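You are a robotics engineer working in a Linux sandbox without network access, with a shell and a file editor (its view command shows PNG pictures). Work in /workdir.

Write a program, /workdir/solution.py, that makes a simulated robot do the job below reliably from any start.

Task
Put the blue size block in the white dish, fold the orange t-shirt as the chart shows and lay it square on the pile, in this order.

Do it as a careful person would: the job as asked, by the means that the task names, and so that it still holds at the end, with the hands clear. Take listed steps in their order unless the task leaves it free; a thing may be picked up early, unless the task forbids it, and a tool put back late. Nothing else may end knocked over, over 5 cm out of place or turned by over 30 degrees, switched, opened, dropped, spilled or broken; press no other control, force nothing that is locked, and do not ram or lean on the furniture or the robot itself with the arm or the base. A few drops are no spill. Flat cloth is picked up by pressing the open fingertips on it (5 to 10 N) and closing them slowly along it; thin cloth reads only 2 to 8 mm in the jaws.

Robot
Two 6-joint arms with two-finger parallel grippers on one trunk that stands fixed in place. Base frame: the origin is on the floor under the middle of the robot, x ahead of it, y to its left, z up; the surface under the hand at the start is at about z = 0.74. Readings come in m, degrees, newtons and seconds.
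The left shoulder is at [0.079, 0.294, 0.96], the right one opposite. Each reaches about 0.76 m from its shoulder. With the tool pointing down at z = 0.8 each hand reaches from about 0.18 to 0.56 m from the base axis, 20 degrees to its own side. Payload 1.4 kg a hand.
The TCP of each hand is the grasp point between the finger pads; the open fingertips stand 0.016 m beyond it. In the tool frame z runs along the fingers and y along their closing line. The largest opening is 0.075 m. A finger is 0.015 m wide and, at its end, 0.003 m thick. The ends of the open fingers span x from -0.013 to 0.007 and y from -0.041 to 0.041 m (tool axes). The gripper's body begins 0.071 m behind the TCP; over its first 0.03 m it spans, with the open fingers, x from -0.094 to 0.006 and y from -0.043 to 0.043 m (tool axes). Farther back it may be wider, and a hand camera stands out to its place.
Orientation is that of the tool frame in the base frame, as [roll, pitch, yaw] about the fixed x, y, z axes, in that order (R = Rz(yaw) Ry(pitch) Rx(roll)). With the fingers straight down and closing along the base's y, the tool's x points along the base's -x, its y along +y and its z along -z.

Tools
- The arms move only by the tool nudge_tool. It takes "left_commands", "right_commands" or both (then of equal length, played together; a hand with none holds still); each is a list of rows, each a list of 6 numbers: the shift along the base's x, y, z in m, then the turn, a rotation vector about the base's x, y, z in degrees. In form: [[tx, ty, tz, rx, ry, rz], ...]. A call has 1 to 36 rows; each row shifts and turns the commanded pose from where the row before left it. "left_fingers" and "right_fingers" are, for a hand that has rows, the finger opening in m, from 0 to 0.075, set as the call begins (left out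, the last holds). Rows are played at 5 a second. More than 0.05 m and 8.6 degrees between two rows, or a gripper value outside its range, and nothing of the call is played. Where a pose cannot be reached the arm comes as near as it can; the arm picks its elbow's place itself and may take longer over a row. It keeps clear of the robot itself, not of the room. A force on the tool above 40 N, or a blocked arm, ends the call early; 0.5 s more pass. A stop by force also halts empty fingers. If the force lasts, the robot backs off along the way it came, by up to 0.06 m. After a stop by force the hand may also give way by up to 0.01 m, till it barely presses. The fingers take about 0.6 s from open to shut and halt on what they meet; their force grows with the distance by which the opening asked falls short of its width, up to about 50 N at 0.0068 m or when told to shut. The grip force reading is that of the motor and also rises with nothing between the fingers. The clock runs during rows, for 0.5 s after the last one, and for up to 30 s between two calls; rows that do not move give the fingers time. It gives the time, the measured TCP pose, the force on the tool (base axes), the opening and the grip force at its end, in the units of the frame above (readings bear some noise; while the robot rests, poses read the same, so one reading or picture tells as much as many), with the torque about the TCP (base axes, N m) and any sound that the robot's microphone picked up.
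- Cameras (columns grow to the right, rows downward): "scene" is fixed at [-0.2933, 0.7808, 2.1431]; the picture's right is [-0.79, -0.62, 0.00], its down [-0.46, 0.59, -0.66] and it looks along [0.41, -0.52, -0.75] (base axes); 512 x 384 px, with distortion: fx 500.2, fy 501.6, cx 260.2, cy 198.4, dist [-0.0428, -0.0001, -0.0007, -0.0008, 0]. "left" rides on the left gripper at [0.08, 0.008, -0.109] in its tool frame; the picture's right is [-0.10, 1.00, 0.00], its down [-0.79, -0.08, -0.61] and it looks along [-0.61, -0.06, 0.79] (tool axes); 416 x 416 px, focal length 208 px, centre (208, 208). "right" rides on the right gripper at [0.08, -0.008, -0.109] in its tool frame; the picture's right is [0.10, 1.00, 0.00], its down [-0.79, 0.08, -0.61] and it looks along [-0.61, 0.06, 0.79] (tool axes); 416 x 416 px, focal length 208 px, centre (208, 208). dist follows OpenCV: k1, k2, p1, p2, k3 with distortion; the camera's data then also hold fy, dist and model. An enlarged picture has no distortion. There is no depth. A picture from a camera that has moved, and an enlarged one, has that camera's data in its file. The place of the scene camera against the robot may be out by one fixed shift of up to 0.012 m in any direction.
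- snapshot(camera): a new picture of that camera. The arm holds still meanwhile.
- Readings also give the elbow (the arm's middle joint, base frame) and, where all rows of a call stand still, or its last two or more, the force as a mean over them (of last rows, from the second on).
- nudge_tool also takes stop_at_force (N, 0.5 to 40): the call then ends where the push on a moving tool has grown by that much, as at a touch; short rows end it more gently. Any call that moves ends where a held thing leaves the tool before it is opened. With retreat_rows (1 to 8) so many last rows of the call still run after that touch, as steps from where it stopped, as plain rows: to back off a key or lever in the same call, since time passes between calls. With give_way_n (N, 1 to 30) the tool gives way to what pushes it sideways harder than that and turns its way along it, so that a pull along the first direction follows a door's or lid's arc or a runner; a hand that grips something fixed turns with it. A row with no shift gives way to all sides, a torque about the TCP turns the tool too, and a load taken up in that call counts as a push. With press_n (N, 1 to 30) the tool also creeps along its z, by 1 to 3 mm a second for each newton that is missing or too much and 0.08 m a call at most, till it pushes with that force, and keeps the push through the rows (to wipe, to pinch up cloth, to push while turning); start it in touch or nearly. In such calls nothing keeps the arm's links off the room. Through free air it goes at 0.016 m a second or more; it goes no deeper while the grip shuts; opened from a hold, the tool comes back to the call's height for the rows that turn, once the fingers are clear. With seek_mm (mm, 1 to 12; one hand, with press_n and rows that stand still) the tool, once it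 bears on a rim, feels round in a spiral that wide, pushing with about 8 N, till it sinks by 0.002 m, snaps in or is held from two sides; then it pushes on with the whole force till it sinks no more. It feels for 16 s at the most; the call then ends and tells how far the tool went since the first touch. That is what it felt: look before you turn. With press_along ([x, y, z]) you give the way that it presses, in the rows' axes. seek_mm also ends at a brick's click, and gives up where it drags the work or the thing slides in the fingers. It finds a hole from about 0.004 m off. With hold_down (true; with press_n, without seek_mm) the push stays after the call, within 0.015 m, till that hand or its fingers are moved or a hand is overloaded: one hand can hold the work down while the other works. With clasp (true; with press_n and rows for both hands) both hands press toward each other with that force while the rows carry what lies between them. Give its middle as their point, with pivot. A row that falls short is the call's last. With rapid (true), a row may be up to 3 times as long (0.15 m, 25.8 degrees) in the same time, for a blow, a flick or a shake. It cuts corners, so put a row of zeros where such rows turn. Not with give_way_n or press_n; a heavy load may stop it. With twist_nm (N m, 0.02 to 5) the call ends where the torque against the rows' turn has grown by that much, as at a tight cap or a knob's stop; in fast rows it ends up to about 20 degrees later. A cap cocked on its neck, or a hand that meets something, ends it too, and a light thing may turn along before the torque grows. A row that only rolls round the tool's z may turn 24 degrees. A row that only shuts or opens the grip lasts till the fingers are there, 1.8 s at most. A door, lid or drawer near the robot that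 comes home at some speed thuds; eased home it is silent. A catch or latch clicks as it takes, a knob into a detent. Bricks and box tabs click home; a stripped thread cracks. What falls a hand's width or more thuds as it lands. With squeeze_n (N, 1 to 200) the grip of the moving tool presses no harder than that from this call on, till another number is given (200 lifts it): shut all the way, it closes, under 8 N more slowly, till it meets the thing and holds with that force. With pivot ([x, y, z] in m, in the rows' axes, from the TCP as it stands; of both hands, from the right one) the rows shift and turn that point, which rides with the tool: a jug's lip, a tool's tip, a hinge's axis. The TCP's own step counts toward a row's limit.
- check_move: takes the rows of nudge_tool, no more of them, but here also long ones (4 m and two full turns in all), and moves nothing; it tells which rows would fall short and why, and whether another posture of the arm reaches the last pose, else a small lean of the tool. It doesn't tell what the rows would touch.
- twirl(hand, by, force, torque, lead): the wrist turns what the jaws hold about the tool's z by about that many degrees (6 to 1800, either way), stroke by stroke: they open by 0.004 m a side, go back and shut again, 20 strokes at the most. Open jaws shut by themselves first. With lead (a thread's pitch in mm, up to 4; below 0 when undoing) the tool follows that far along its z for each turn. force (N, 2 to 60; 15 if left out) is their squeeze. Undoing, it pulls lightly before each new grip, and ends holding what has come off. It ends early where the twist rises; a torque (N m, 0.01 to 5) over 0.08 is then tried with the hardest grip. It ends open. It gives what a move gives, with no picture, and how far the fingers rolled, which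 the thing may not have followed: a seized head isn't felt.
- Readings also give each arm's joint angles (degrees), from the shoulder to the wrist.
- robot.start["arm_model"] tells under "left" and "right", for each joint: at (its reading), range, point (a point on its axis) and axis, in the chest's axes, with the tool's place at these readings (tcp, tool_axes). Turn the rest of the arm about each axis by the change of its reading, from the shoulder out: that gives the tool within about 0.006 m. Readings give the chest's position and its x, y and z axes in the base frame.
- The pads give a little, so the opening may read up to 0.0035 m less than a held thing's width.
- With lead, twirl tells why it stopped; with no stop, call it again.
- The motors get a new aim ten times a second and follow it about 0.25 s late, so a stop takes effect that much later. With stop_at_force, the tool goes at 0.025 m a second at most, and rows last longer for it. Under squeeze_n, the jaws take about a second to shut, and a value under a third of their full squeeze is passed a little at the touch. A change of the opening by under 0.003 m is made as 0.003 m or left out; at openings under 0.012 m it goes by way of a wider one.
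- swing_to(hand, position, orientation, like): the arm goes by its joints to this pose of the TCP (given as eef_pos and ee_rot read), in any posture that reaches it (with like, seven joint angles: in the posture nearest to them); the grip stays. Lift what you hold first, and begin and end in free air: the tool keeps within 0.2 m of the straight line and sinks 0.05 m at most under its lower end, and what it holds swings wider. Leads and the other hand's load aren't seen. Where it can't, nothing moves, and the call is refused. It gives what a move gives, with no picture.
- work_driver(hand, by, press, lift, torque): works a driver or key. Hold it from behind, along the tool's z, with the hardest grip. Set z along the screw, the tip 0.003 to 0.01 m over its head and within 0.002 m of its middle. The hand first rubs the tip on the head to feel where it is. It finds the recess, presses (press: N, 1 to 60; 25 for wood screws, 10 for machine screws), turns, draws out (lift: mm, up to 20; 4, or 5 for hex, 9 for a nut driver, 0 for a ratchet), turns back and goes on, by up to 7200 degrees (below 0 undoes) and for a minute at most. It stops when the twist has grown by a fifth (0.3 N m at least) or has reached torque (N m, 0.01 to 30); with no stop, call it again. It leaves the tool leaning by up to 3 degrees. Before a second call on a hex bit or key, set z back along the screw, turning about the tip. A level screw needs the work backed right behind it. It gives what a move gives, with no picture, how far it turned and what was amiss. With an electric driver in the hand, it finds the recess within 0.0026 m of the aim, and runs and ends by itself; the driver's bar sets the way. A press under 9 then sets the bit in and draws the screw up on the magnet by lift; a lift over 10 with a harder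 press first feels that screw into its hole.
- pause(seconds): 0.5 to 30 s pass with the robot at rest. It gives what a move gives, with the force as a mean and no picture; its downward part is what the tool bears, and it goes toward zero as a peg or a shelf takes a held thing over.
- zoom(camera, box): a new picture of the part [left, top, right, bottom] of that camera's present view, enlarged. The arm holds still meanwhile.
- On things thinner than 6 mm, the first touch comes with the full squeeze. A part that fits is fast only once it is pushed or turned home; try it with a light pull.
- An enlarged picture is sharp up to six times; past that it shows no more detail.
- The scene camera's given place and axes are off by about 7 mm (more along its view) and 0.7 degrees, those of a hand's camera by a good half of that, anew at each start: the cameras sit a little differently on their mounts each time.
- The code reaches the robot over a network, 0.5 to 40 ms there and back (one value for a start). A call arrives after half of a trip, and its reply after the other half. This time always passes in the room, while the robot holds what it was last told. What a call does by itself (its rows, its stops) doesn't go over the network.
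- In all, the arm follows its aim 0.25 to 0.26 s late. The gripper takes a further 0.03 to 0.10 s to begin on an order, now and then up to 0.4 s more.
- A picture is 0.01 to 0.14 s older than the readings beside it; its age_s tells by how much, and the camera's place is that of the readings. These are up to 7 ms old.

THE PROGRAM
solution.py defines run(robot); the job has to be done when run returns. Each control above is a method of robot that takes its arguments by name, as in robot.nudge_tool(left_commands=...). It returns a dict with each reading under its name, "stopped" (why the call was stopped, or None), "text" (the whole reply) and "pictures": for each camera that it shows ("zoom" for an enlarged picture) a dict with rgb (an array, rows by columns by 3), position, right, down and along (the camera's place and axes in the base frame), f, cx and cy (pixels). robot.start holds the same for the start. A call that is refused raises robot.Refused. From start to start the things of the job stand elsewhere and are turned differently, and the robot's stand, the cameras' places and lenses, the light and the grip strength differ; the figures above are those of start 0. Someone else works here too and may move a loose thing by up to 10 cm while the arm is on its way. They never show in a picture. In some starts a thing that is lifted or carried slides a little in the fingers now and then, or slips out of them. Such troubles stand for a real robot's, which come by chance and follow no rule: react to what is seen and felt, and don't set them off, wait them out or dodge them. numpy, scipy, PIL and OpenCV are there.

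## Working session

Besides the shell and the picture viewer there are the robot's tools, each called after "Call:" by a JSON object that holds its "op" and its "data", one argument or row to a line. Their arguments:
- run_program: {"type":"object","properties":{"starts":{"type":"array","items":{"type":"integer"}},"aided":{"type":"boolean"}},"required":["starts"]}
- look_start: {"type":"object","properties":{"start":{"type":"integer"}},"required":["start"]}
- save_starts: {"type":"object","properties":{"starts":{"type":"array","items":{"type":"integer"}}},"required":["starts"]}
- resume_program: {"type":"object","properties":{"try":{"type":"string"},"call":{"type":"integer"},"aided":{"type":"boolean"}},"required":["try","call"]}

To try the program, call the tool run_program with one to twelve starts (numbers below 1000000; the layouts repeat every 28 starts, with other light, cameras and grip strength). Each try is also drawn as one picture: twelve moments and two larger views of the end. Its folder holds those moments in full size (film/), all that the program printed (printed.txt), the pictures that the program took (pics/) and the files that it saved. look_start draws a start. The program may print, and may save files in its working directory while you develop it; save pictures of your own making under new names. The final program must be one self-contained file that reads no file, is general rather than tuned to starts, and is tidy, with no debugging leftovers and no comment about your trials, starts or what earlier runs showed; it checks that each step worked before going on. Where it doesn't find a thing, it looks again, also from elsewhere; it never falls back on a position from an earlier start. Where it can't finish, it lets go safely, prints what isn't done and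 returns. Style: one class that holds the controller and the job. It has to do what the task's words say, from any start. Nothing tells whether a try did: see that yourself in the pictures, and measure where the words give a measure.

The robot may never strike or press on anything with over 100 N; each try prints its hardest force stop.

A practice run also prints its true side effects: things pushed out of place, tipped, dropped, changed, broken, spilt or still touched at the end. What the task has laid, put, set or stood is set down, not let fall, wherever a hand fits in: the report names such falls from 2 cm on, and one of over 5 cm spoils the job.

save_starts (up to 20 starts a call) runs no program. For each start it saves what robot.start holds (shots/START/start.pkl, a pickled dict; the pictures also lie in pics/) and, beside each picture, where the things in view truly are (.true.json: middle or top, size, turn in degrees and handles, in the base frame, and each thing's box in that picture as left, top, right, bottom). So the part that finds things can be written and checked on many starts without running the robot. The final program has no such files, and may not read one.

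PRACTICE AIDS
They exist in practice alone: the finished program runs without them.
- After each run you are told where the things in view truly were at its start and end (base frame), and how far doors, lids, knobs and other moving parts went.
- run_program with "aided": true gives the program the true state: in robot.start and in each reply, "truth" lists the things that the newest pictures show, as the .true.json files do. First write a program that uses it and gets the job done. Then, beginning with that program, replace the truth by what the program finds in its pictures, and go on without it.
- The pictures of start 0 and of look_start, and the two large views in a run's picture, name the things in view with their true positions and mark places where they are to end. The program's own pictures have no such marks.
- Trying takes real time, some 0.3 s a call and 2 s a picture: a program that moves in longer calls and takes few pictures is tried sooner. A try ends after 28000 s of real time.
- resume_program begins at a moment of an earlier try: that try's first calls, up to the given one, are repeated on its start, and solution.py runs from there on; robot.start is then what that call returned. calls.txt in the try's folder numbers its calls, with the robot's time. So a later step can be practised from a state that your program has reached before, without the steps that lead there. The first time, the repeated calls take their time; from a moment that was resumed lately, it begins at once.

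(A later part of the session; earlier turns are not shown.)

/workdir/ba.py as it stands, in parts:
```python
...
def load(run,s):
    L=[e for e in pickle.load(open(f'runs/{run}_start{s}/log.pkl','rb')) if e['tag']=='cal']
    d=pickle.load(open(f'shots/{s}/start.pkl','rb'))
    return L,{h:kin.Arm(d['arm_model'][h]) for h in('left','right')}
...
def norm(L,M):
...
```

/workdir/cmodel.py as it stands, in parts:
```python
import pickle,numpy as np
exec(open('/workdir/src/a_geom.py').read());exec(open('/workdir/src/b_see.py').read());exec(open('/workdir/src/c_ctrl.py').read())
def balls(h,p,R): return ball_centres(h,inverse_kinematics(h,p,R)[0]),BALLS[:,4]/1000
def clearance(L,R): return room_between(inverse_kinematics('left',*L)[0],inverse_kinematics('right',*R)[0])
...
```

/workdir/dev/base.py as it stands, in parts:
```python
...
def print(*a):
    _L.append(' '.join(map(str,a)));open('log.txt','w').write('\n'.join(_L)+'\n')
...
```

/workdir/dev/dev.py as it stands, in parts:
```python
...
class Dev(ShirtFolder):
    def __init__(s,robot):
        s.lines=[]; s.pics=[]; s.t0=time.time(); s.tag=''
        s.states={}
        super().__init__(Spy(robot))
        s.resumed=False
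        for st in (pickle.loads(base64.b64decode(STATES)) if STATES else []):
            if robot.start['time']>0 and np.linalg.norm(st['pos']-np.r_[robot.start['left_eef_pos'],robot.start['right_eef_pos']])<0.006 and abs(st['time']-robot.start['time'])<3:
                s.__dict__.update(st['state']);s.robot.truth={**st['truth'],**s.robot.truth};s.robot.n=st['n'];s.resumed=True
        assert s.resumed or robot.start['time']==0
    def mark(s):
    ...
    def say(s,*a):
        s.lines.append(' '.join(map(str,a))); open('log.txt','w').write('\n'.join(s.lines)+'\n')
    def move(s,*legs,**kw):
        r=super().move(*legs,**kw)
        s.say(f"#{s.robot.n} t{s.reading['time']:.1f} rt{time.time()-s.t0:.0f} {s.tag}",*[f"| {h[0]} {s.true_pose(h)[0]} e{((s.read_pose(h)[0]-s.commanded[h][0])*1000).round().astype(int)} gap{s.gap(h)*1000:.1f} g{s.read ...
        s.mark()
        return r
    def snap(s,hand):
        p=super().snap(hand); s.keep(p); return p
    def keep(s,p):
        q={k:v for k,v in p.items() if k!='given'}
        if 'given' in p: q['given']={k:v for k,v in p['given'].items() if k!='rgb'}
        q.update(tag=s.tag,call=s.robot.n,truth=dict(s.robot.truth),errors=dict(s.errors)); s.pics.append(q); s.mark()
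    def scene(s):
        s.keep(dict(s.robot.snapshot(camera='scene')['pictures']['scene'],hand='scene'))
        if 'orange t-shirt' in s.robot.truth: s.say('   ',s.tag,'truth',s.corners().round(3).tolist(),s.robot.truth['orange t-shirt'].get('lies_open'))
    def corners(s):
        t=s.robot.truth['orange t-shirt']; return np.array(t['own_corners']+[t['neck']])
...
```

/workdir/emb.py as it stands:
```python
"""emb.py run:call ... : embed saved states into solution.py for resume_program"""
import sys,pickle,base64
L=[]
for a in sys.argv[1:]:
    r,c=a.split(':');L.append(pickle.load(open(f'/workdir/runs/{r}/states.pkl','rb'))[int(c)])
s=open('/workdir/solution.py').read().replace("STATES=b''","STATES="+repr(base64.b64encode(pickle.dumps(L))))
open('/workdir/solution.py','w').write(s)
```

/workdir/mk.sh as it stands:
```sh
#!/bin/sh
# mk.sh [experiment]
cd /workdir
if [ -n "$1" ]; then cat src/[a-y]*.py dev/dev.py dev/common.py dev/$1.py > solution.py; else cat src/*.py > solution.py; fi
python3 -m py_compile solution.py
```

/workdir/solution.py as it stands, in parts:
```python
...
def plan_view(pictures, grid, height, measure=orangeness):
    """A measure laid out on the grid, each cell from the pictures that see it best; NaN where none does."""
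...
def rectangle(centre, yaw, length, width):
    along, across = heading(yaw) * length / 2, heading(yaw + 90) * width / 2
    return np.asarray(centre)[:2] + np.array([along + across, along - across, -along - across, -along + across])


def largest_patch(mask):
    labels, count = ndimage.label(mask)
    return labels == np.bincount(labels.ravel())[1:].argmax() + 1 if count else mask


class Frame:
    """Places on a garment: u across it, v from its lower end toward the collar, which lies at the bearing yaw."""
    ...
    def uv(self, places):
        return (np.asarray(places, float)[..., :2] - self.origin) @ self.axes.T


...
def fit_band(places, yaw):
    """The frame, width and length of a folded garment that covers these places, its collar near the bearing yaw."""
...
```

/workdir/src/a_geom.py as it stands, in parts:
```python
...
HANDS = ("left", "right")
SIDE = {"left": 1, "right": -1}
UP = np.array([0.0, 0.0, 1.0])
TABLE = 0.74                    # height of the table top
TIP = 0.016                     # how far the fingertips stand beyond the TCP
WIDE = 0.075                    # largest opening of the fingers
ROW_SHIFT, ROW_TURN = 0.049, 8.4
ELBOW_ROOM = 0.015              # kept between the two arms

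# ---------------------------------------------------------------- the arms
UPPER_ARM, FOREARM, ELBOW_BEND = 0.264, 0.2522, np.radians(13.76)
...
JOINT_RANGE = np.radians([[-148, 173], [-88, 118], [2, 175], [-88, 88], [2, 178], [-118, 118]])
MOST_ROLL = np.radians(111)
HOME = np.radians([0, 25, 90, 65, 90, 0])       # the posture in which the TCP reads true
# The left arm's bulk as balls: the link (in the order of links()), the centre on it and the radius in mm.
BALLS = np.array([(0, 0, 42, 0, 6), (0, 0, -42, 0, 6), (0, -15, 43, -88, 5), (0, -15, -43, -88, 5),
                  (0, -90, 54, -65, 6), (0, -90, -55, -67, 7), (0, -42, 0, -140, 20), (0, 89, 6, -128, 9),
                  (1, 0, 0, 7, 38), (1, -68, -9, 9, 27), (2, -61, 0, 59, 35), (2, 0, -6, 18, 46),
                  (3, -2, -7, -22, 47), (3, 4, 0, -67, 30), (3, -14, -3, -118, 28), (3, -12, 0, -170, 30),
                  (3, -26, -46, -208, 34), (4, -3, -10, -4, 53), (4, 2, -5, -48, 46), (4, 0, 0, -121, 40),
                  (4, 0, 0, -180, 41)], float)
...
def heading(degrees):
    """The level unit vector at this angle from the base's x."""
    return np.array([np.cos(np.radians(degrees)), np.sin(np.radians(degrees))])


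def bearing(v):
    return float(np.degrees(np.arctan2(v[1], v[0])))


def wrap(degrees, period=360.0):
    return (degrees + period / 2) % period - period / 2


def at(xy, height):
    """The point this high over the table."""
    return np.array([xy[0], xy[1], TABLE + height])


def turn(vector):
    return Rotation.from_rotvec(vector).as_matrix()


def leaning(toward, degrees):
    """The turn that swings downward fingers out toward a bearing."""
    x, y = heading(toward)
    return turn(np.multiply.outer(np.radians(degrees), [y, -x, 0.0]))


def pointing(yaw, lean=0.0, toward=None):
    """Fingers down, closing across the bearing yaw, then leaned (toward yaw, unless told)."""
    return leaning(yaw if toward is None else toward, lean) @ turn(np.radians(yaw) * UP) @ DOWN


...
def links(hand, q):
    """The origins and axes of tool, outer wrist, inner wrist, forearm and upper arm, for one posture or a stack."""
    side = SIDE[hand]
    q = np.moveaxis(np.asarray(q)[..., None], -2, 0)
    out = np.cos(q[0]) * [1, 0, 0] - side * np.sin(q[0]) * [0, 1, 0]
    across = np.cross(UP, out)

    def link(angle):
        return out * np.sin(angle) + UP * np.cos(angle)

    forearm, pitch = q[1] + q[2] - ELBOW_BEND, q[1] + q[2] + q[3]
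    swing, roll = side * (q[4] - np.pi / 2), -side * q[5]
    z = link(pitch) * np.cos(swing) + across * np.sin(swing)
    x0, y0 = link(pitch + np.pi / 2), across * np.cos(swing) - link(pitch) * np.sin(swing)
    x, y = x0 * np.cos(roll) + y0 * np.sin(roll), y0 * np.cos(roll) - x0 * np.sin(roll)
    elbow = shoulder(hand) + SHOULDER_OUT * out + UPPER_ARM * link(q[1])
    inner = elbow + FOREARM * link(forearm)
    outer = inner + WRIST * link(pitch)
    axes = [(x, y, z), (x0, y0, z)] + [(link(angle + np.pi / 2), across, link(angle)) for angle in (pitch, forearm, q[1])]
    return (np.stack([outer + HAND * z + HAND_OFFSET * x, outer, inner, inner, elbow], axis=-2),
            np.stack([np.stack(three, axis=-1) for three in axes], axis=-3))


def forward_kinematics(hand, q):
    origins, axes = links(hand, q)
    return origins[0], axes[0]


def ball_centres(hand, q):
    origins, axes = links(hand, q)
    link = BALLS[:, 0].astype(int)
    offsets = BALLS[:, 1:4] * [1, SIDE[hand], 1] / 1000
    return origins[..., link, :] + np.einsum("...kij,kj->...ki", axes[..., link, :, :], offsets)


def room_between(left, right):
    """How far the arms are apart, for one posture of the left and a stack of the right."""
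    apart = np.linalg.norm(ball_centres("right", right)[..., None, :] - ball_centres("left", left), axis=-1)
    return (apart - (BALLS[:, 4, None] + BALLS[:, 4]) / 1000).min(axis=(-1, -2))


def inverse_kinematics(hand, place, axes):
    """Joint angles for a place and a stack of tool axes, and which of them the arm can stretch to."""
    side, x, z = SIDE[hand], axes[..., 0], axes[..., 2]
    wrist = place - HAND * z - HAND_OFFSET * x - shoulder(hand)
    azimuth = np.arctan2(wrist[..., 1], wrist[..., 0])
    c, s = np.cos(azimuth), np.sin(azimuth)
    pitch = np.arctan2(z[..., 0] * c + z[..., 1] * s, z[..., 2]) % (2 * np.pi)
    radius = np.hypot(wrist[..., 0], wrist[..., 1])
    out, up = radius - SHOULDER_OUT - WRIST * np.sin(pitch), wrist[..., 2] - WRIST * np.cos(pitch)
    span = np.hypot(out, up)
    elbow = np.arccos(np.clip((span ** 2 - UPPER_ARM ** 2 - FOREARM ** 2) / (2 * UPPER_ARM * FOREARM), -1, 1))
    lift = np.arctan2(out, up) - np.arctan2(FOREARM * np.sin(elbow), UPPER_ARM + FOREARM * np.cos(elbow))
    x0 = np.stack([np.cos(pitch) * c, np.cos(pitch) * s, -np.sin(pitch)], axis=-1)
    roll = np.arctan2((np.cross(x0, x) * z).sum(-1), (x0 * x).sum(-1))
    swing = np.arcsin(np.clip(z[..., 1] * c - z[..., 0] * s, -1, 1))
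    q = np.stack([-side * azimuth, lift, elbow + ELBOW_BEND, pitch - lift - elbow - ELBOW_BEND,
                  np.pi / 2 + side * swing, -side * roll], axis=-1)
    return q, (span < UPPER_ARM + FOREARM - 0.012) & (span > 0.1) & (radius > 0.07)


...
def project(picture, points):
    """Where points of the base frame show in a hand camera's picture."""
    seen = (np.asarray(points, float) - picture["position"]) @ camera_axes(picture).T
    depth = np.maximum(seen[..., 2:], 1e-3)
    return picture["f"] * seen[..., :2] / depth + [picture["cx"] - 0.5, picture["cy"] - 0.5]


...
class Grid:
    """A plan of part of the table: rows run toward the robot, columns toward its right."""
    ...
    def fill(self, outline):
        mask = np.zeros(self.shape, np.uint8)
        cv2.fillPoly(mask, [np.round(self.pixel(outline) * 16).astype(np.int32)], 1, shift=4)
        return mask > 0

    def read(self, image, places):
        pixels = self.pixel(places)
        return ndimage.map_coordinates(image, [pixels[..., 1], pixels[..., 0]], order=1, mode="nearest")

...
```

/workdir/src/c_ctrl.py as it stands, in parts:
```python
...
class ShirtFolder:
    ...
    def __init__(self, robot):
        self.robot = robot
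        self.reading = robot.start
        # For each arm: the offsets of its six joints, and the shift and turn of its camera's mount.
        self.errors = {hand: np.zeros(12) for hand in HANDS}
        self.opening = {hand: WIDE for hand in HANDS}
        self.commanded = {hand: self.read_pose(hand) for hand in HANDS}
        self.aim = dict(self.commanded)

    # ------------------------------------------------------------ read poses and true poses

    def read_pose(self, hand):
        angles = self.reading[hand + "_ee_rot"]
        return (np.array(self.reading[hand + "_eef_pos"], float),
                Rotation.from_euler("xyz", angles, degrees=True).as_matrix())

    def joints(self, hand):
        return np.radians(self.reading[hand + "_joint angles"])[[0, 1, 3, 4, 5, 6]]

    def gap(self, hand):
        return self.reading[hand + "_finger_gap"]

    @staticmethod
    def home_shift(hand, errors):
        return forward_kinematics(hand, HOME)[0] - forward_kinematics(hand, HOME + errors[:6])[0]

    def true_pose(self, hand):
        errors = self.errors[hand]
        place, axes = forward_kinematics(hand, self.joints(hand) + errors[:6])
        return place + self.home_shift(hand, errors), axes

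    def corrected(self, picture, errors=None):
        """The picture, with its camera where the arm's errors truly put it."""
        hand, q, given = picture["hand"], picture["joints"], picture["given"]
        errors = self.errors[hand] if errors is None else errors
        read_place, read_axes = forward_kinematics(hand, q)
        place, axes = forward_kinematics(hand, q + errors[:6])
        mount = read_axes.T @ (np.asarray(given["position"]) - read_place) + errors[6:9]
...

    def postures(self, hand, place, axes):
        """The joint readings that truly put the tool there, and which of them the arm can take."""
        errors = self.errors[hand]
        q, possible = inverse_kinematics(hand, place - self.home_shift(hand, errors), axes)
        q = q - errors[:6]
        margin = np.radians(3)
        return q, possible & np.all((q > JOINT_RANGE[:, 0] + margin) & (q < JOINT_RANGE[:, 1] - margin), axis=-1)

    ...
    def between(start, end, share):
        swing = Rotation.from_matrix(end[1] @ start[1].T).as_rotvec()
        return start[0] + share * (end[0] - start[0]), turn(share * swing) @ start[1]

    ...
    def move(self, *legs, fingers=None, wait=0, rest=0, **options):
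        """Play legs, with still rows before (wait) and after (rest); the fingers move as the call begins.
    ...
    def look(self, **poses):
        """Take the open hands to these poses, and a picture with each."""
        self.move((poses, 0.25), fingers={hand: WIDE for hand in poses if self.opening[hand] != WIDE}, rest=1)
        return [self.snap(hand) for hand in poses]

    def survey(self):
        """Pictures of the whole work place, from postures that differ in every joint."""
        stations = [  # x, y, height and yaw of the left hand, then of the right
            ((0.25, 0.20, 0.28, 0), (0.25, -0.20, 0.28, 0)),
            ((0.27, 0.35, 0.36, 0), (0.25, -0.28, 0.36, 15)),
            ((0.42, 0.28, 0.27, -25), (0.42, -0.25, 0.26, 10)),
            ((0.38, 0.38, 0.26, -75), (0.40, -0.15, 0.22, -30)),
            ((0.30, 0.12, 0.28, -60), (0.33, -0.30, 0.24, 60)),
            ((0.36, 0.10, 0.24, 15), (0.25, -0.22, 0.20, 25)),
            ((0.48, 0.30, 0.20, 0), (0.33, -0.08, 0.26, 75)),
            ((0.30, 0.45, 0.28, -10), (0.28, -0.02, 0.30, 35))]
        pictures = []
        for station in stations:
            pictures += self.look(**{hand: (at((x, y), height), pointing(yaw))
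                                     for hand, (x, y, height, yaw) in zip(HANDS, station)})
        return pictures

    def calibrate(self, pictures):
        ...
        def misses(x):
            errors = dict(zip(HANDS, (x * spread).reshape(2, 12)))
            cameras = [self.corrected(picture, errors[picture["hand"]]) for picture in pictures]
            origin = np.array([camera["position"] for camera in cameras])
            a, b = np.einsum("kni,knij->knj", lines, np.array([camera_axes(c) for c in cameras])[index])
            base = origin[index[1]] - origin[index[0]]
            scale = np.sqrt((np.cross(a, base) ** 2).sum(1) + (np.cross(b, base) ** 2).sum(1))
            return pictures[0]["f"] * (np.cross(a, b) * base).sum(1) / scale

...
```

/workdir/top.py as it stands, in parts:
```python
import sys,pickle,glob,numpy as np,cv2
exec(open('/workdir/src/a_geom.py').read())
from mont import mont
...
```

```bash
cd /workdir && cp -r src src_v1 && cp -r dev dev_v1
python3 - <<'EOF'
import re
s=open('/workdir/src/a_geom.py').read()
s=s.replace("ELBOW_ROOM = 0.015              # kept between the two arms\n","ROOM = 0.012                    # kept between an arm and what it must not touch\n")
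s=s.replace("MOST_ROLL = np.radians(111)\n","")
a=s.index("BALLS = np.array");b=s.index("DOWN = ")
s=s[:a]+'''BALLS = np.array([(0, 0, 30, -5, 16), (0, 0, -30, -5, 16), (0, -32, 25, -42, 20), (0, -32, -25, -42, 20),
                  (0, -12, 25, -80, 22), (0, -12, -25, -80, 22), (0, -76, 38, -76, 24), (0, -76, -38, -76, 24),
                  (0, -44, 0, -125, 32), (0, 30, 4, -128, 12), (0, 58, 5, -124, 12), (0, 85, 7, -120, 18),
                  (1, 0, 0, 7, 38), (1, -68, -9, 9, 27), (2, -61, 0, 59, 35), (2, 0, -6, 18, 46),
                  (3, -2, -7, -22, 47), (3, 4, 0, -67, 30), (3, -14, -3, -118, 28), (3, -12, 0, -170, 30),
                  (3, -26, -46, -208, 34), (4, -3, -10, -4, 53), (4, 2, -5, -48, 46), (4, 0, 0, -121, 40),
                  (4, 0, 0, -180, 41)], float)
RADII = BALLS[:, 4] / 1000
PAST_FINGERS = slice(4, 17)
# Boxes, each as its centre, yaw and half sizes.
TRUNK = [((0.0, 0.0, 0.0), 0, (0.169, 0.435, 0.881)), ((0.0, 0.0, 0.0), 0, (0.08, 0.4, 0.95))]
TABLE_TOP = ((0.5, 0.0, 0.0), 0, (1.0, 1.5, TABLE))
# How readily a tool gives way: in yaw, across its fingers, along them, and in place.
GIVE = np.r_[np.radians([15, 6, 25]), 0.001, 0.001, 0.001]
'''+s[b:]
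a=s.index("def room_between");b=s.index("def inverse_kinematics")
s=s[:a]+'''def box_distance(points, centre, yaw, half):
    beyond = np.abs((points - centre) @ turn(np.radians(yaw) * UP)) - half
    return np.linalg.norm(np.maximum(beyond, 0), axis=-1) + np.minimum(beyond.max(-1), 0)


'''+s[b:]
s=s.replace('"""Joint angles for a place and a stack of tool axes, and which of them the arm can stretch to."""','"""Joint angles for a stack of tool poses, and how far the wrist is from the bounds of its reach."""')
s=s.replace("return q, (span < UPPER_ARM + FOREARM - 0.012) & (span > 0.1) & (radius > 0.07)","return q, np.stack([UPPER_ARM + FOREARM - span, span - 0.09, radius - 0.06], axis=-1)")
open('/workdir/src/a_geom.py','w').write(s)

s=open('/workdir/src/c_ctrl.py').read()
s=s.replace('''        self.commanded = {hand: self.read_pose(hand) for hand in HANDS}
        self.aim = dict(self.commanded)

''','''        self.obstacles = {"table": TABLE_TOP}
        self.take_up_readings()

''',1)
s=s.replace('''    def true_pose(self, hand):
        errors = self.errors[hand]
        place, axes = forward_kinematics(hand, self.joints(hand) + errors[:6])
        return place + self.home_shift(hand, errors), axes
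''','''    def true_pose(self, hand):
        """Where the middle between the fingertips truly is, and the tool's axes."""
        errors = self.errors[hand]
        place, axes = forward_kinematics(hand, self.joints(hand) + errors[:6])
        return place + self.home_shift(hand, errors) + TIP * axes[:, 2], axes

    def take_up_readings(self):
        self.commanded = {hand: self.read_pose(hand) for hand in HANDS}
        self.aim = {hand: self.true_pose(hand) for hand in HANDS}
        self.give = np.zeros(12)
''')
a=s.index("    def postures(");b=s.index("    @staticmethod\n    def between")
s=s[:a]+'''    def postures(self, aims, give):
        """For a stack of ways for the tools to give way: both arms' joint readings, and the room that they lack."""
        joints, balls, room = {}, [], []
        for hand, way in zip(HANDS, np.moveaxis(give.reshape(-1, 2, 6) * GIVE, 1, 0)):
            place, axes = aims[hand]
            offsets, shift = self.errors[hand][:6], self.home_shift(hand, self.errors[hand])
            axes = turn(way[:, :1] * UP) @ axes @ turn(way[:, 1:2] * [1, 0, 0]) @ turn(way[:, 2:3] * [0, 1, 0])
            q, reach = inverse_kinematics(hand, place + way[:, 3:] - TIP * axes[..., 2] - shift, axes)
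            joints[hand] = q - offsets
            truly, as_read = ball_centres(hand, np.stack([q, joints[hand]]))
            balls.append(np.stack([truly + shift, as_read], axis=1))
            room += [reach, 0.17 * (joints[hand] - JOINT_RANGE[:, 0]), 0.17 * (JOINT_RANGE[:, 1] - joints[hand])]
            room += [(box_distance(as_read, *box) - RADII)[:, :PAST_FINGERS.stop] for box in TRUNK]
            room += [(box_distance(truly + shift, *box) - RADII)[:, PAST_FINGERS] for box in self.obstacles.values()]
        apart = np.linalg.norm(balls[0][:, :, None] - balls[1][:, :, :, None], axis=-1) - RADII - RADII[:, None]
        return joints, np.maximum(ROOM - np.concatenate(room + [apart.min(axis=(1, 2))], axis=1), 0)

    def commands_for(self, aims):
        """The poses to command for true poses of the fingertips; the tools turn aside as little as they must."""
        def costs(give):
            return np.c_[give.reshape(-1, 12), self.postures(aims, give)[1] / 0.002]

        def slopes(give):
            probes = costs(give + 1e-4 * np.eye(13, 12, -1))
            return (probes[1:] - probes[0]).T / 1e-4

        if costs(np.zeros(12)).any():
            self.give = least_squares(lambda give: costs(give)[0], self.give, slopes, ftol=1e-3, max_nfev=30).x
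        else:
            self.give = np.zeros(12)
        joints = self.postures(aims, self.give)[0]
        return {hand: forward_kinematics(hand, joints[hand][0]) for hand in HANDS}

'''+s[b:]
s=s.replace('''                self.commanded = {hand: self.read_pose(hand) for hand in HANDS}
                self.aim = {hand: self.true_pose(hand) for hand in HANDS}
                return''','''                self.take_up_readings()
                return''')
s=s.replace("(at((x, y), height), pointing(yaw))","(at((x, y), height - TIP), pointing(yaw))")
open('/workdir/src/c_ctrl.py','w').write(s)
EOF
cat > fake.py <<'EOF'
"""dry run of solution.py against a kinematic dummy"""
import pickle,sys,numpy as np,json,os
from scipy.spatial.transform import Rotation as Rot
sys.path.insert(0,'/workdir');import solution as S
def truth(st): return [t for c in('scene','left','right') for t in json.load(open(f'/workdir/shots/{st}/pics/000_{c}.true.json'))['things']]
class F:
    class Refused(Exception): pass
    def __init__(s,st):
        s.start=pickle.load(open(f'/workdir/shots/{st}/start.pkl','rb'));s.t=0;s.cl=[];s.start['truth']=truth(st)
        s.r=dict(s.start,text='',stopped=None);s.P={h:(np.array(s.r[h+'_eef_pos']),Rot.from_euler('xyz',s.r[h+'_ee_rot'],degrees=True)) for h in S.HANDS}
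    def nudge_tool(s,**k):
        s.r=dict(s.r);n=max(len(k.get(h+'_commands',[])) for h in S.HANDS);assert n<=36;c=b=j=9
        for i in range(n):
          for h in S.HANDS:
            p,R=s.P[h];r=k[h+'_commands'][i]
            assert np.linalg.norm(r[:3])<=0.05 and np.linalg.norm(r[3:])<=8.6,r
            s.P[h]=p+r[:3],Rot.from_rotvec(r[3:],degrees=True)*R
          Q={h:S.inverse_kinematics(h,s.P[h][0],s.P[h][1].as_matrix()) for h in S.HANDS};B=[S.ball_centres(h,Q[h][0]) for h in S.HANDS]
          c=min(c,(np.linalg.norm(B[0][:,None]-B[1],axis=-1)-S.RADII-S.RADII[:,None]).min())
          b=min(b,*[(S.box_distance(x,*box)-S.RADII)[:17].min() for x in B for box in S.TRUNK])
          j=min(j,*[min(Q[h][1].min(),0.17*(Q[h][0]-S.JOINT_RANGE[:,0]).min(),0.17*(S.JOINT_RANGE[:,1]-Q[h][0]).min()) for h in S.HANDS])
        for h in S.HANDS:
            p,R=s.P[h];s.r[h+'_eef_pos']=p.tolist();s.r[h+'_ee_rot']=R.as_euler('xyz',degrees=True).tolist()
            q=np.degrees(Q[h][0]);s.r[h+'_joint angles']=[q[0],q[1],0,*q[2:]]
            if h+'_fingers' in k: s.r[h+'_finger_gap']=max(k[h+'_fingers'],0.003)
        s.cl.append((n,round(c*1000),round(b*1000),round(j*1000)))
        s.t+=n*.2+.5;s.r['time']=s.t;s.r['text']=f'CL n{n} {c*1000:.0f}/{b*1000:.0f}/{j*1000:.0f}';return s.r
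    def snapshot(s,camera): return s.r
EOF
python3 - <<'EOF'
s=open('/workdir/dev/dev.py').read()
s=s.replace("""g{s.reading[h+'_grip_force']:.0f}" for""","""{s.angles(h)}" for""")
s=s.replace("    def snap(s,hand):","""    def angles(s,h):
        R=s.true_pose(h)[1];y=R[:,1];yaw=bearing(y)-90
        return f" y{wrap(yaw):.0f} l{np.degrees(np.arctan2(R[:2,2]@heading(yaw),-R[2,2])):.0f} t{np.degrees(np.arcsin(y[2])):.0f}"
    def snap(s,hand):""")
s=s.replace("s.robot.n=st['n'];s.resumed=True","s.robot.n=st['n'];s.resumed=True\n                if 'give' not in st['state']: s.aim={h:s.true_pose(h) for h in HANDS}")
open('/workdir/dev/dev.py','w').write(s)
EOF
cat > dev/common.py <<'EOF'
class Com(Dev):
    def mask(s,P,h=0.004):
        g=Grid((0.1,0.85),(-0.3,0.7),0.002);m=plan_view(P,g,h)>0.5
        t=s.robot.truth['pile'];m&=~g.fill(rectangle(t['centre'],t['yaw'],0.228,0.27))
        m&=g.places[...,0]<s.edge+0.5
        return g,largest_patch(ndimage.binary_opening(m,np.ones((5,5))))
    def view(s,x,y,span=0.14):
        P=s.look(left=(at((x-0.19,y-span*0.3),0.294),pointing(0)),right=(at((0.25,-0.28),0.244),pointing(30)))[:1]
        P+=s.look(left=(at((x+0.0,y),0.284),pointing(0)))
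        P+=s.look(left=(at((x-0.10,y+span),0.294),pointing(0)))
        s.scene();return P
    def layout(s):
        T=s.robot.truth;pc=np.array(T['pile']['centre']);s.edge=float(np.round((pc[0]-0.19-0.02)/0.05)*0.05+0.02)
        s.ye=rectangle(pc,T['pile']['yaw'],0.215,0.244)[:,1].max();s.say('edge',s.edge,'ye',s.ye)
        s.obstacles['pile']=(at(pc,0),T['pile']['yaw'],(0.107,0.122,0.041))
    def zoom(s,point,size=0.12):
        p=s.robot.snapshot(camera='scene')['pictures']['scene'];c=project(p,point);r=size*p['f']/np.linalg.norm(np.array(p['position'])-point)
        c=np.clip(c,[r*4/3,r],[511-r*4/3,383-r]);box=[int(c[0]-r*4/3),int(c[1]-r),int(c[0]+r*4/3),int(c[1]+r)]
        s.keep(dict(s.robot.zoom(camera='scene',box=box)['pictures']['zoom'],hand='zoom'))
        if 'orange t-shirt' in s.robot.truth: s.say('   ',s.tag,'truth',s.corners().round(3).tolist())
EOF
cat > dev/e14.py <<'EOF'
class Exp(Com):
    def band(s,yaw,x=None,y=None):
        g,m=s.mask(s.view(x or 0.42,y or s.ye+0.25));F,W,L=fit_band(g.places[m],yaw);s.say('band',F.origin,F.yaw,W,L);return F,W,L
    def release(s,shift,op):
        s.move(({h:(s.aim[h][0]+shift,s.aim[h][1]) for h in HANDS},0.1),({h:(s.aim[h][0]+shift+0.09*UP,s.aim[h][1]) for h in HANDS},0.25),fingers={h:op for h in HANDS},wait=1)
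    def ends(s,F,w,inset,op,yl):
        a=F.yaw-90;P={h:F.place([w*SIDE[h],inset]) for h in HANDS}
        R={'right':leaning(a+90,12)@pointing(a+10,20),'left':leaning(a+90,8)@pointing(a+yl)}
        s.move(({h:(at(P[h]-[0,0.04*(h=="right")],0.1),R[h]) for h in HANDS},0.25),fingers={h:op for h in HANDS})
        def lv(z): return {h:(at(P[h],z),R[h]) for h in HANDS}
        s.move((lv(0.06),0.25),(lv(0.025),0.15),(lv(-0.003),0.03))
        s.move(fingers={h:0.0 for h in HANDS},rest=3)
        return R
    def half(s,F,L):
        R=s.ends(F,0.066,0.018,0.052,-10)
        def both(v,z): return {h:(at(F.place([0.069*SIDE[h],v]),z),R[h]) for h in HANDS}
        yf=np.clip(s.ye+0.04,0.0,0.065);v0=(yf+0.244-0.39-F.origin[1])
        s.move((both(-0.02,0.075),0.15),(both(v0,0.175),0.15),rest=1)
        s.tag='halfup';Q=[s.snap('right')];s.scene();vc=F.uv(s.corners()[4])[1]+0.011
        vf=vc-0.246;land=vf+(L-0.246-0.005)-0.04
        s.tag='half'
        s.move((both(vf-0.02,0.175),0.15),(both(vf+0.45*(land-vf),0.145),0.15),(both(vf+0.8*(land-vf),0.075),0.15),(both(land,0.028),0.15))
        s.release(np.r_[0.055*F.axes[1],0],0.02)
    def transfer(s,F,L):
        w=0.078;R=s.ends(F,w,0.016,0.048,-20);b0=F.yaw-90
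        t=s.robot.truth['pile'];a=t['yaw']+90;T=Frame(np.array(t['centre'][:2])-0.122*heading(a),a)
        def up(v,z): return {h:(at(F.place([w*SIDE[h],v]),z),R[h]) for h in HANDS}
        s.tag='lift';s.move((up(0.02,0.085),0.15),(up(0.04,0.185),0.15),(up(0.06,0.30),0.15),rest=1);s.zoom(at(F.origin,0.17),0.2)
        end={'left':leaning(a,10)@pointing(min(a+70,62)),'right':leaning(a,10)@pointing(min(a+90,100))}
        def on(v,z): return {h:(at(T.place([-w*SIDE[h],v]),z),end[h]) for h in HANDS}
        c0=F.place([0,0.06]);c1=T.place([0,0.235]);legs=[]
        for f in(0.25,0.5,0.75,1):
            b=b0+f*(a+90-b0);c=c0+f*(c1-c0)
            legs.append(({h:(at(c+w*SIDE[h]*heading(b),0.30),s.between((c,R[h]),(c,end[h]),f)[1]) for h in HANDS},0.15))
        s.tag='turn';s.move(*legs,rest=3);s.zoom(at(c1,0.17),0.2)
        s.tag='lay';s.move((on(0.22,0.265),0.1),(on(0.16,0.23),0.12),(on(0.09,0.175),0.12));s.zoom(at(T.place([0,0.16]),0.1),0.17)
        s.move((on(0.035,0.105),0.12),(on(0.012,0.06),0.1));s.zoom(at(T.place([0,0.12]),0.06),0.17)
        s.release(np.r_[-0.01*T.axes[1],0],0.03)
        s.tag='done';c=T.place([0,0.12])
        s.look(right=(at(c+[-0.03,-0.03],0.284),pointing(10)),left=(at((0.3,0.3),0.284),pointing(0)))
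        s.look(right=(at((0.25,-0.28),0.244),pointing(30)));s.zoom(at(c,0.05),0.15)
    def go(s):
        s.layout();F=Frame([.411,-.013],87.1);L=0.478
        s.tag='hem';s.half(F,L)
        s.tag='packet';F,W,L=s.band(F.yaw,y=s.ye+0.2)
        s.tag='fold';s.transfer(F,L)
EOF
./mk.sh e14 && cat > dry.py <<'EOF'
import sys,os,time;sys.path.insert(0,'/workdir')
from fake import *
os.chdir('/tmp');S.Dev.scene=S.Dev.mark=lambda s:None;S.Dev.snap=lambda s,h:None;S.Com.zoom=lambda *a:None
for st in map(int,sys.argv[1:]):
    f=F(st);d=S.Exp(f);d.layout();yf=np.clip(d.ye+0.04,0,0.065);d.corners=lambda:np.array([[0.42,yf+0.235]]*5);t=time.time()
    d.look(left=(S.at((0.32,0.39),0.31),S.pointing(0)),right=(S.at((0.25,-0.28),0.26),S.pointing(30)));f.cl=[]
    d.half(S.Frame([0.41,max(d.ye+0.04,0)],90),0.48)
    d.look(left=(S.at((0.32,0.39),0.31),S.pointing(0)),right=(S.at((0.25,-0.28),0.26),S.pointing(30)))
    d.transfer(S.Frame([0.41,yf],90),0.246);print(st,time.time()-t)
    import re
    for l in d.lines[2:-2]: print(re.sub(r' e\[.*?\] gap\S*|rt\d+ ','',l))
EOF
python3 dry.py 2 13
```

```text
2 18.766932249069214
#2 t4.6  | l [0.476 0.018 0.84 ]  y-18 l11 t7 | r [ 0.344 -0.022  0.84 ]  y9 l28 t13  CL n11 12/39/12
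#3 t6.9  | l [0.476 0.018 0.737]  y-23 l23 t6 | r [0.344 0.018 0.737]  y13 l42 t13  CL n9 12/12/49
#4 t8.2  | l [0.476 0.018 0.737]  y-23 l23 t6 | r [0.344 0.018 0.737]  y13 l42 t13  CL n4 12/12/86
#5 t10.7  | l [ 0.479 -0.146  0.915]  y-22 l43 t5 | r [ 0.341 -0.146  0.915]  y11 l46 t12  CL n10 12/12/12
#6 t14.4 half | l [0.479 0.189 0.768]  y-22 l24 t6 | r [0.341 0.189 0.768]  y14 l39 t13  CL n16 12/12/12
#7 t16.1 half | l [0.479 0.244 0.858]  y-21 l25 t7 | r [0.341 0.244 0.858]  y11 l41 t13  CL n6 12/12/31
#8 t19.8 half | l [0.32 0.39 1.05]  y0 l13 t0 | r [ 0.25 -0.28  1.  ]  y30 l0 t-0  CL n16 -0/27/12
#9 t22.3 half | l [0.488 0.016 0.84 ]  y-21 l14 t7 | r [ 0.332 -0.024  0.84 ]  y10 l23 t12  CL n10 14/46/12
#10 t24.6 half | l [0.488 0.016 0.737]  y-27 l9 t6 | r [0.332 0.016 0.737]  y15 l32 t13  CL n9 12/12/12
#11 t25.9 half | l [0.488 0.016 0.737]  y-27 l9 t6 | r [0.332 0.016 0.737]  y15 l32 t13  CL n4 12/12/12
#12 t28.8 lift | l [0.488 0.06  1.04 ]  y-23 l30 t7 | r [0.332 0.06  1.04 ]  y11 l35 t12  CL n12 12/12/12
#13 t33.1 turn | l [ 0.576 -0.112  1.04 ]  y19 l85 t-13 | r [ 0.557 -0.267  1.04 ]  y68 l28 t-15  CL n19 12/171/12
#14 t36.6 lay | l [ 0.432 -0.095  0.915]  y57 l0 t-12 | r [ 0.413 -0.25   0.915]  y83 l-1 t-10  CL n15 10/173/10
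#15 t38.5 lay | l [ 0.354 -0.085  0.8  ]  y59 l-1 t-11 | r [ 0.335 -0.24   0.8  ]  y83 l-1 t-10  CL n7 12/99/27
#16 t39.8 lay | l [ 0.344 -0.084  0.89 ]  y59 l-1 t-11 | r [ 0.325 -0.239  0.89 ]  y83 l-0 t-10  CL n4 12/89/29
13 12.812383890151978
#2 t5.0  | l [0.476 0.018 0.84 ]  y-18 l11 t7 | r [ 0.344 -0.022  0.84 ]  y9 l28 t13  CL n11 12/39/12
#3 t7.3  | l [0.476 0.018 0.737]  y-23 l23 t6 | r [0.344 0.018 0.737]  y13 l42 t13  CL n9 12/12/49
#4 t8.6  | l [0.476 0.018 0.737]  y-23 l23 t6 | r [0.344 0.018 0.737]  y13 l42 t13  CL n4 12/12/86
#5 t11.1  | l [ 0.479 -0.146  0.915]  y-22 l43 t5 | r [ 0.341 -0.146  0.915]  y11 l46 t12  CL n10 12/12/12
#6 t14.8 half | l [0.479 0.189 0.768]  y-22 l24 t6 | r [0.341 0.189 0.768]  y14 l39 t13  CL n16 12/12/12
#7 t16.5 half | l [0.479 0.244 0.858]  y-21 l25 t7 | r [0.341 0.244 0.858]  y11 l41 t13  CL n6 12/12/31
#8 t20.2 half | l [0.32 0.39 1.05]  y0 l13 t0 | r [ 0.25 -0.28  1.  ]  y30 l0 t-0  CL n16 -0/27/12
#9 t22.7 half | l [0.488 0.016 0.84 ]  y-21 l14 t7 | r [ 0.332 -0.024  0.84 ]  y10 l23 t12  CL n10 14/46/12
#10 t25.0 half | l [0.488 0.016 0.737]  y-27 l9 t6 | r [0.332 0.016 0.737]  y15 l32 t13  CL n9 12/12/12
#11 t26.3 half | l [0.488 0.016 0.737]  y-27 l9 t6 | r [0.332 0.016 0.737]  y15 l32 t13  CL n4 12/12/12
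#12 t29.2 lift | l [0.488 0.06  1.04 ]  y-23 l30 t7 | r [0.332 0.06  1.04 ]  y11 l35 t12  CL n12 12/12/12
#13 t34.3 turn | l [ 0.406 -0.08   1.04 ]  y52 l1 t-22 | r [ 0.433 -0.233  1.04 ]  y100 l-0 t-11  CL n23 9/172/5
#14 t37.0 lay | l [ 0.263 -0.105  0.915]  y55 l-1 t-8 | r [ 0.29  -0.258  0.915]  y100 l-0 t-10  CL n11 14/68/11
#15 t40.5 lay | l [ 0.187 -0.118  0.8  ]  y14 l-43 t-8 | r [ 0.214 -0.272  0.8  ]  y50 l-15 t-2  CL n15 12/8/12
#16 t44.2 lay | l [ 0.176 -0.12   0.89 ]  y46 l-4 t-5 | r [ 0.203 -0.274  0.89 ]  y101 l2 t-6  CL n16 3/-12/12
```

```bash
cd /workdir && python3 - <<'EOF'
s=open('/workdir/src/a_geom.py').read()
s=s.replace('''# How readily a tool gives way: in yaw, across its fingers, along them, and in place.
GIVE = np.r_[np.radians([15, 6, 25]), 0.001, 0.001, 0.001]
''','''# How readily a tool gives way: in yaw, in the level of its fingertips, in its lean, and in place.
FREELY = np.r_[np.radians([25, 25, 25]), 0.001, 0.001, 0.001]
LEVEL = np.r_[np.radians([15, 4, 25]), 0.001, 0.001, 0.001]
''')
s=s.replace("    across = np.cross(UP, out)\n","    across = np.cos(q[0]) * [0, 1, 0] + side * np.sin(q[0]) * [1, 0, 0]\n")
s=s.replace("""    roll = np.arctan2((np.cross(x0, x) * z).sum(-1), (x0 * x).sum(-1))
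""","""    roll = np.arctan2(-(x0 * axes[..., 1]).sum(-1), (x0 * x).sum(-1))
""")
s=s.replace("""    beyond = np.abs((points - centre) @ turn(np.radians(yaw) * UP)) - half
""","""    c, s = heading(yaw)
    beyond = np.abs((points - centre) @ [[c, -s, 0], [s, c, 0], [0, 0, 1]]) - half
""")
open('/workdir/src/a_geom.py','w').write(s)
s=open('/workdir/src/c_ctrl.py').read()
a=s.index("    def postures(");b=s.index("    @staticmethod\n    def between")
s=s[:a]+'''    def postures(self, aims, ways):
        """For a stack of ways for the tools to give way: their axes, the joint readings and the room that is lacking."""
        tools, joints, balls, room = {}, {}, [], []
        for hand, way in zip(HANDS, np.moveaxis(ways, 1, 0)):
            place, axes = aims[hand]
            yaw, tilt, lean = (turn(way[:, [k]] * axis) for k, axis in enumerate(np.eye(3)[[2, 0, 1]]))
            tools[hand] = axes = yaw @ axes @ tilt @ lean
            q, reach = inverse_kinematics(hand, place + way[:, 3:] - TIP * axes[..., 2] - self.shifts[hand], axes)
            joints[hand] = q - self.errors[hand][:6]
            truly, as_read = ball_centres(hand, np.stack([q, joints[hand]]))
            truly = truly + self.shifts[hand]
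            balls.append(np.stack([truly, as_read], axis=1))
            room += [reach, 0.17 * (joints[hand] - JOINT_RANGE[:, 0]), 0.17 * (JOINT_RANGE[:, 1] - joints[hand])]
            room += [box_distance(as_read[:, FORE], *box) - RADII[FORE] for box in TRUNK]
            room += [box_distance(truly[:, WRISTS], *box) - RADII[WRISTS] for box in self.obstacles.values()]
        left, right = balls
        squares = (left ** 2).sum(-1)[..., None] + (right ** 2).sum(-1)[:, :, None] - 2 * left @ right.swapaxes(2, 3)
        room.append((np.sqrt(squares) - RADII - RADII[:, None]).min(axis=(1, 2)))
        return tools, joints, np.maximum(ROOM - np.concatenate(room, axis=1), 0)

    def give_way(self, aims, ease, start):
        """How the tools best turn aside to reach their places and keep clear; with their axes and joint readings."""
        known = {}

        def costs(give):
            if give.tobytes() not in known:
                probes = give + 1e-4 * np.eye(13, 12, -1)
                known[give.tobytes()] = np.c_[probes, self.postures(aims, probes.reshape(-1, 2, 6) * ease)[2] / 0.003]
            return known[give.tobytes()]

        give = np.zeros(12)
        tools, joints, lacking = self.postures(aims, give.reshape(1, 2, 6))
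        if lacking.any():
            give = least_squares(lambda x: costs(x)[0], start, lambda x: (costs(x)[1:] - costs(x)[0]).T / 1e-4,
                                 method="lm", x_scale=np.ones(12), ftol=3e-3, max_nfev=25).x
            tools, joints, _ = self.postures(aims, give.reshape(1, 2, 6) * ease)
        return give, {hand: tools[hand][0] for hand in HANDS}, {hand: joints[hand][0] for hand in HANDS}

    def level_tools(self, **poses):
        """The axes nearest to those of the poses that the hands can take there with their fingertips as level."""
        tools = self.give_way({**self.aim, **poses}, LEVEL, np.zeros(12))[1]
        return {hand: tools[hand] for hand in poses}

    def commands_for(self, aims):
        self.give, _, joints = self.give_way(aims, FREELY, self.give)
        return {hand: forward_kinematics(hand, joints[hand]) for hand in HANDS}

'''+s[b:]
s=s.replace('''        self.commanded = {hand: self.read_pose(hand) for hand in HANDS}
        self.aim = {hand: self.true_pose(hand) for hand in HANDS}
        self.give = np.zeros(12)
''','''        self.commanded = {hand: self.read_pose(hand) for hand in HANDS}
        self.aim = {hand: self.true_pose(hand) for hand in HANDS}
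        self.give = np.zeros(12)
''')
s=s.replace('''        self.opening = {hand: WIDE for hand in HANDS}
''','''        self.shifts = {hand: np.zeros(3) for hand in HANDS}
        self.opening = {hand: WIDE for hand in HANDS}
''')
s=s.replace('''        errors = self.errors[hand]
        place, axes = forward_kinematics(hand, self.joints(hand) + errors[:6])
        return place + self.home_shift(hand, errors) + TIP * axes[:, 2], axes''','''        place, axes = forward_kinematics(hand, self.joints(hand) + self.errors[hand][:6])
        return place + self.shifts[hand] + TIP * axes[:, 2], axes''')
s=s.replace('''(x * spread).reshape(2, 12)))
        self.aim =''','''(x * spread).reshape(2, 12)))
        self.shifts = {hand: self.home_shift(hand, self.errors[hand]) for hand in HANDS}
        self.aim =''')
open('/workdir/src/c_ctrl.py','w').write(s)
s=open('/workdir/src/a_geom.py').read()
s=s.replace("PAST_FINGERS = slice(4, 17)\n","FORE, WRISTS = slice(0, 17), slice(4, 17)       # the balls up to the forearm, with and without the fingers\n")
open('/workdir/src/a_geom.py','w').write(s)
s=open('/workdir/dev/dev.py').read()
s=s.replace("if 'give' not in st['state']: s.aim=","if 'give' not in st['state']: s.shifts={h:s.home_shift(h,s.errors[h]) for h in HANDS};s.aim=")
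open('/workdir/dev/dev.py','w').write(s)
s=open('/workdir/dev/e14.py').read()
s=s.replace("pointing(a+yl)}\n","pointing(a+yl)}\n        R=s.level_tools(**{h:(at(P[h],0),R[h]) for h in HANDS})\n")
s=s.replace("0.048,-20)","0.048,-40)").replace("leaning(a,10)@pointing(min(a+70,62))","pointing(a+35)").replace("leaning(a,10)@pointing(min(a+90,100))","pointing(a+60)")
open('/workdir/dev/e14.py','w').write(s)
EOF
./mk.sh e14; python3 dry.py 2 13
```

```text
2 7.606420993804932
#2 t4.4  | l [0.476 0.018 0.84 ]  y-25 l10 t3 | r [ 0.344 -0.022  0.84 ]  y-21 l7 t14  CL n10 12/86/12
#3 t6.7  | l [0.476 0.018 0.737]  y-25 l6 t3 | r [0.344 0.018 0.737]  y-21 l7 t14  CL n9 12/49/12
#4 t8.0  | l [0.476 0.018 0.737]  y-25 l6 t3 | r [0.344 0.018 0.737]  y-21 l7 t14  CL n4 12/51/13
#5 t10.5  | l [ 0.479 -0.146  0.915]  y-28 l36 t-12 | r [ 0.341 -0.146  0.915]  y-23 l12 t18  CL n10 12/47/12
#6 t14.2 half | l [0.479 0.189 0.768]  y-25 l6 t3 | r [0.341 0.189 0.768]  y-21 l7 t14  CL n16 12/48/12
#7 t15.9 half | l [0.479 0.244 0.858]  y-25 l6 t3 | r [0.341 0.244 0.858]  y-20 l10 t24  CL n6 12/39/12
#8 t19.2 half | l [0.32 0.39 1.05]  y-0 l11 t4 | r [ 0.25 -0.28  1.  ]  y30 l0 t-0  CL n14 24/91/12
#9 t21.7 half | l [0.488 0.016 0.84 ]  y-41 l11 t7 | r [ 0.332 -0.024  0.84 ]  y10 l23 t12  CL n10 33/46/12
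#10 t24.0 half | l [0.488 0.016 0.737]  y-41 l7 t6 | r [0.332 0.016 0.737]  y10 l23 t12  CL n9 17/22/12
#11 t25.3 half | l [0.488 0.016 0.737]  y-41 l7 t6 | r [0.332 0.016 0.737]  y10 l23 t12  CL n4 18/22/12
#12 t28.2 lift | l [0.488 0.06  1.04 ]  y-42 l29 t4 | r [0.332 0.06  1.04 ]  y10 l29 t14  CL n12 12/22/12
#13 t32.7 turn | l [ 0.576 -0.112  1.04 ]  y36 l27 t-50 | r [ 0.557 -0.267  1.04 ]  y46 l19 t-21  CL n20 12/196/12
#14 t35.2 lay | l [ 0.432 -0.095  0.915]  y31 l4 t-16 | r [ 0.413 -0.25   0.915]  y53 l-0 t0  CL n10 30/206/12
#15 t37.1 lay | l [ 0.354 -0.085  0.8  ]  y28 l-1 t-1 | r [ 0.335 -0.24   0.8  ]  y53 l1 t1  CL n7 12/104/12
#16 t38.4 lay | l [ 0.344 -0.084  0.89 ]  y28 l-1 t-1 | r [ 0.325 -0.239  0.89 ]  y53 l1 t1  CL n4 12/95/18
13 7.02030611038208
#2 t4.8  | l [0.476 0.018 0.84 ]  y-25 l10 t2 | r [ 0.344 -0.022  0.84 ]  y-21 l7 t13  CL n10 12/87/12
#3 t7.1  | l [0.476 0.018 0.737]  y-25 l6 t3 | r [0.344 0.018 0.737]  y-21 l6 t13  CL n9 12/50/12
#4 t8.4  | l [0.476 0.018 0.737]  y-25 l6 t3 | r [0.344 0.018 0.737]  y-21 l6 t13  CL n4 12/51/12
#5 t10.9  | l [ 0.479 -0.146  0.915]  y-26 l36 t-13 | r [ 0.341 -0.146  0.915]  y-23 l12 t18  CL n10 12/47/12
#6 t14.6 half | l [0.479 0.189 0.768]  y-25 l6 t3 | r [0.341 0.189 0.768]  y-21 l6 t13  CL n16 12/49/12
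#7 t16.3 half | l [0.479 0.244 0.858]  y-24 l6 t3 | r [0.341 0.244 0.858]  y-20 l9 t25  CL n6 12/40/12
#8 t19.6 half | l [0.32 0.39 1.05]  y-0 l11 t4 | r [ 0.25 -0.28  1.  ]  y30 l0 t-0  CL n14 25/92/12
#9 t22.1 half | l [0.488 0.016 0.84 ]  y-41 l11 t7 | r [ 0.332 -0.024  0.84 ]  y10 l23 t12  CL n10 33/46/12
#10 t24.4 half | l [0.488 0.016 0.737]  y-41 l7 t6 | r [0.332 0.016 0.737]  y10 l23 t12  CL n9 17/22/12
#11 t25.7 half | l [0.488 0.016 0.737]  y-41 l7 t6 | r [0.332 0.016 0.737]  y10 l23 t12  CL n4 18/22/12
#12 t28.6 lift | l [0.488 0.06  1.04 ]  y-42 l29 t4 | r [0.332 0.06  1.04 ]  y10 l29 t14  CL n12 12/22/12
#13 t32.9 turn | l [ 0.406 -0.08   1.04 ]  y49 l-1 t-22 | r [ 0.433 -0.233  1.04 ]  y71 l6 t-11  CL n19 12/198/12
#14 t35.2 lay | l [ 0.263 -0.105  0.915]  y45 l-0 t-0 | r [ 0.29  -0.258  0.915]  y70 l0 t0  CL n9 12/75/12
#15 t37.9 lay | l [ 0.186 -0.118  0.8  ]  y3 l-31 t3 | r [ 0.213 -0.272  0.8  ]  y60 l-2 t22  CL n11 11/11/12
#16 t41.6 lay | l [ 0.176 -0.12   0.89 ]  y43 l-2 t-0 | r [ 0.203 -0.274  0.89 ]  y70 l-0 t1  CL n16 12/-11/12
```

```bash
cd /workdir && python3 emb.py 022_start2:95
```

```text
(no output)
```

Call:
{"op": "resume_program", "data": {
  "try": "022_start2",
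  "call": 95,
  "aided": true
}}

```text
start 2: the program ran to its end; ended at 204 s after 39 calls; force stops 0; side effects: none; picture: runs/023_start2/film.png
truly, at the start (base frame, m): blue size block middle [0.42, -0.168, 0.791], turned -93.0 degrees; white dish top [0.694, -0.183, 0.744], turned -83.0 degrees; orange t-shirt middle [0.589, 0.2, 0.762], its own corners (two of the hem, then the upper outer ends) [[0.545, 0.216, 0.746], [0.565, 0.216, 0.741], [0.603, 0.121, 0.741], [0.555, 0.345, 0.743]], the middle of its top edge [0.678, 0.215, 0.742], 21% lying open; folded orange t-shirt middle [0.454, -0.176, 0.771], turned -97.0 degrees; folded orange t-shirt middle [0.463, -0.18, 0.75], turned -100.0 degrees; white dish middle [0.694, -0.183, 0.751], turned -83.0 degrees
truly, at the end (base frame, m): blue size block middle [0.693, -0.184, 0.754], turned -170.0 degrees; white dish top [0.694, -0.183, 0.744], turned -83.0 degrees; orange t-shirt middle [0.382, -0.168, 0.788], its own corners (two of the hem, then the upper outer ends) [[0.466, -0.119, 0.783], [0.475, -0.2, 0.785], [0.429, -0.255, 0.796], [0.433, -0.176, 0.798]], the middle of its top edge [0.508, -0.194, 0.783], 27% lying open; folded orange t-shirt middle [0.454, -0.176, 0.771], turned -97.0 degrees; folded orange t-shirt middle [0.463, -0.18, 0.75], turned -100.0 degrees
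```

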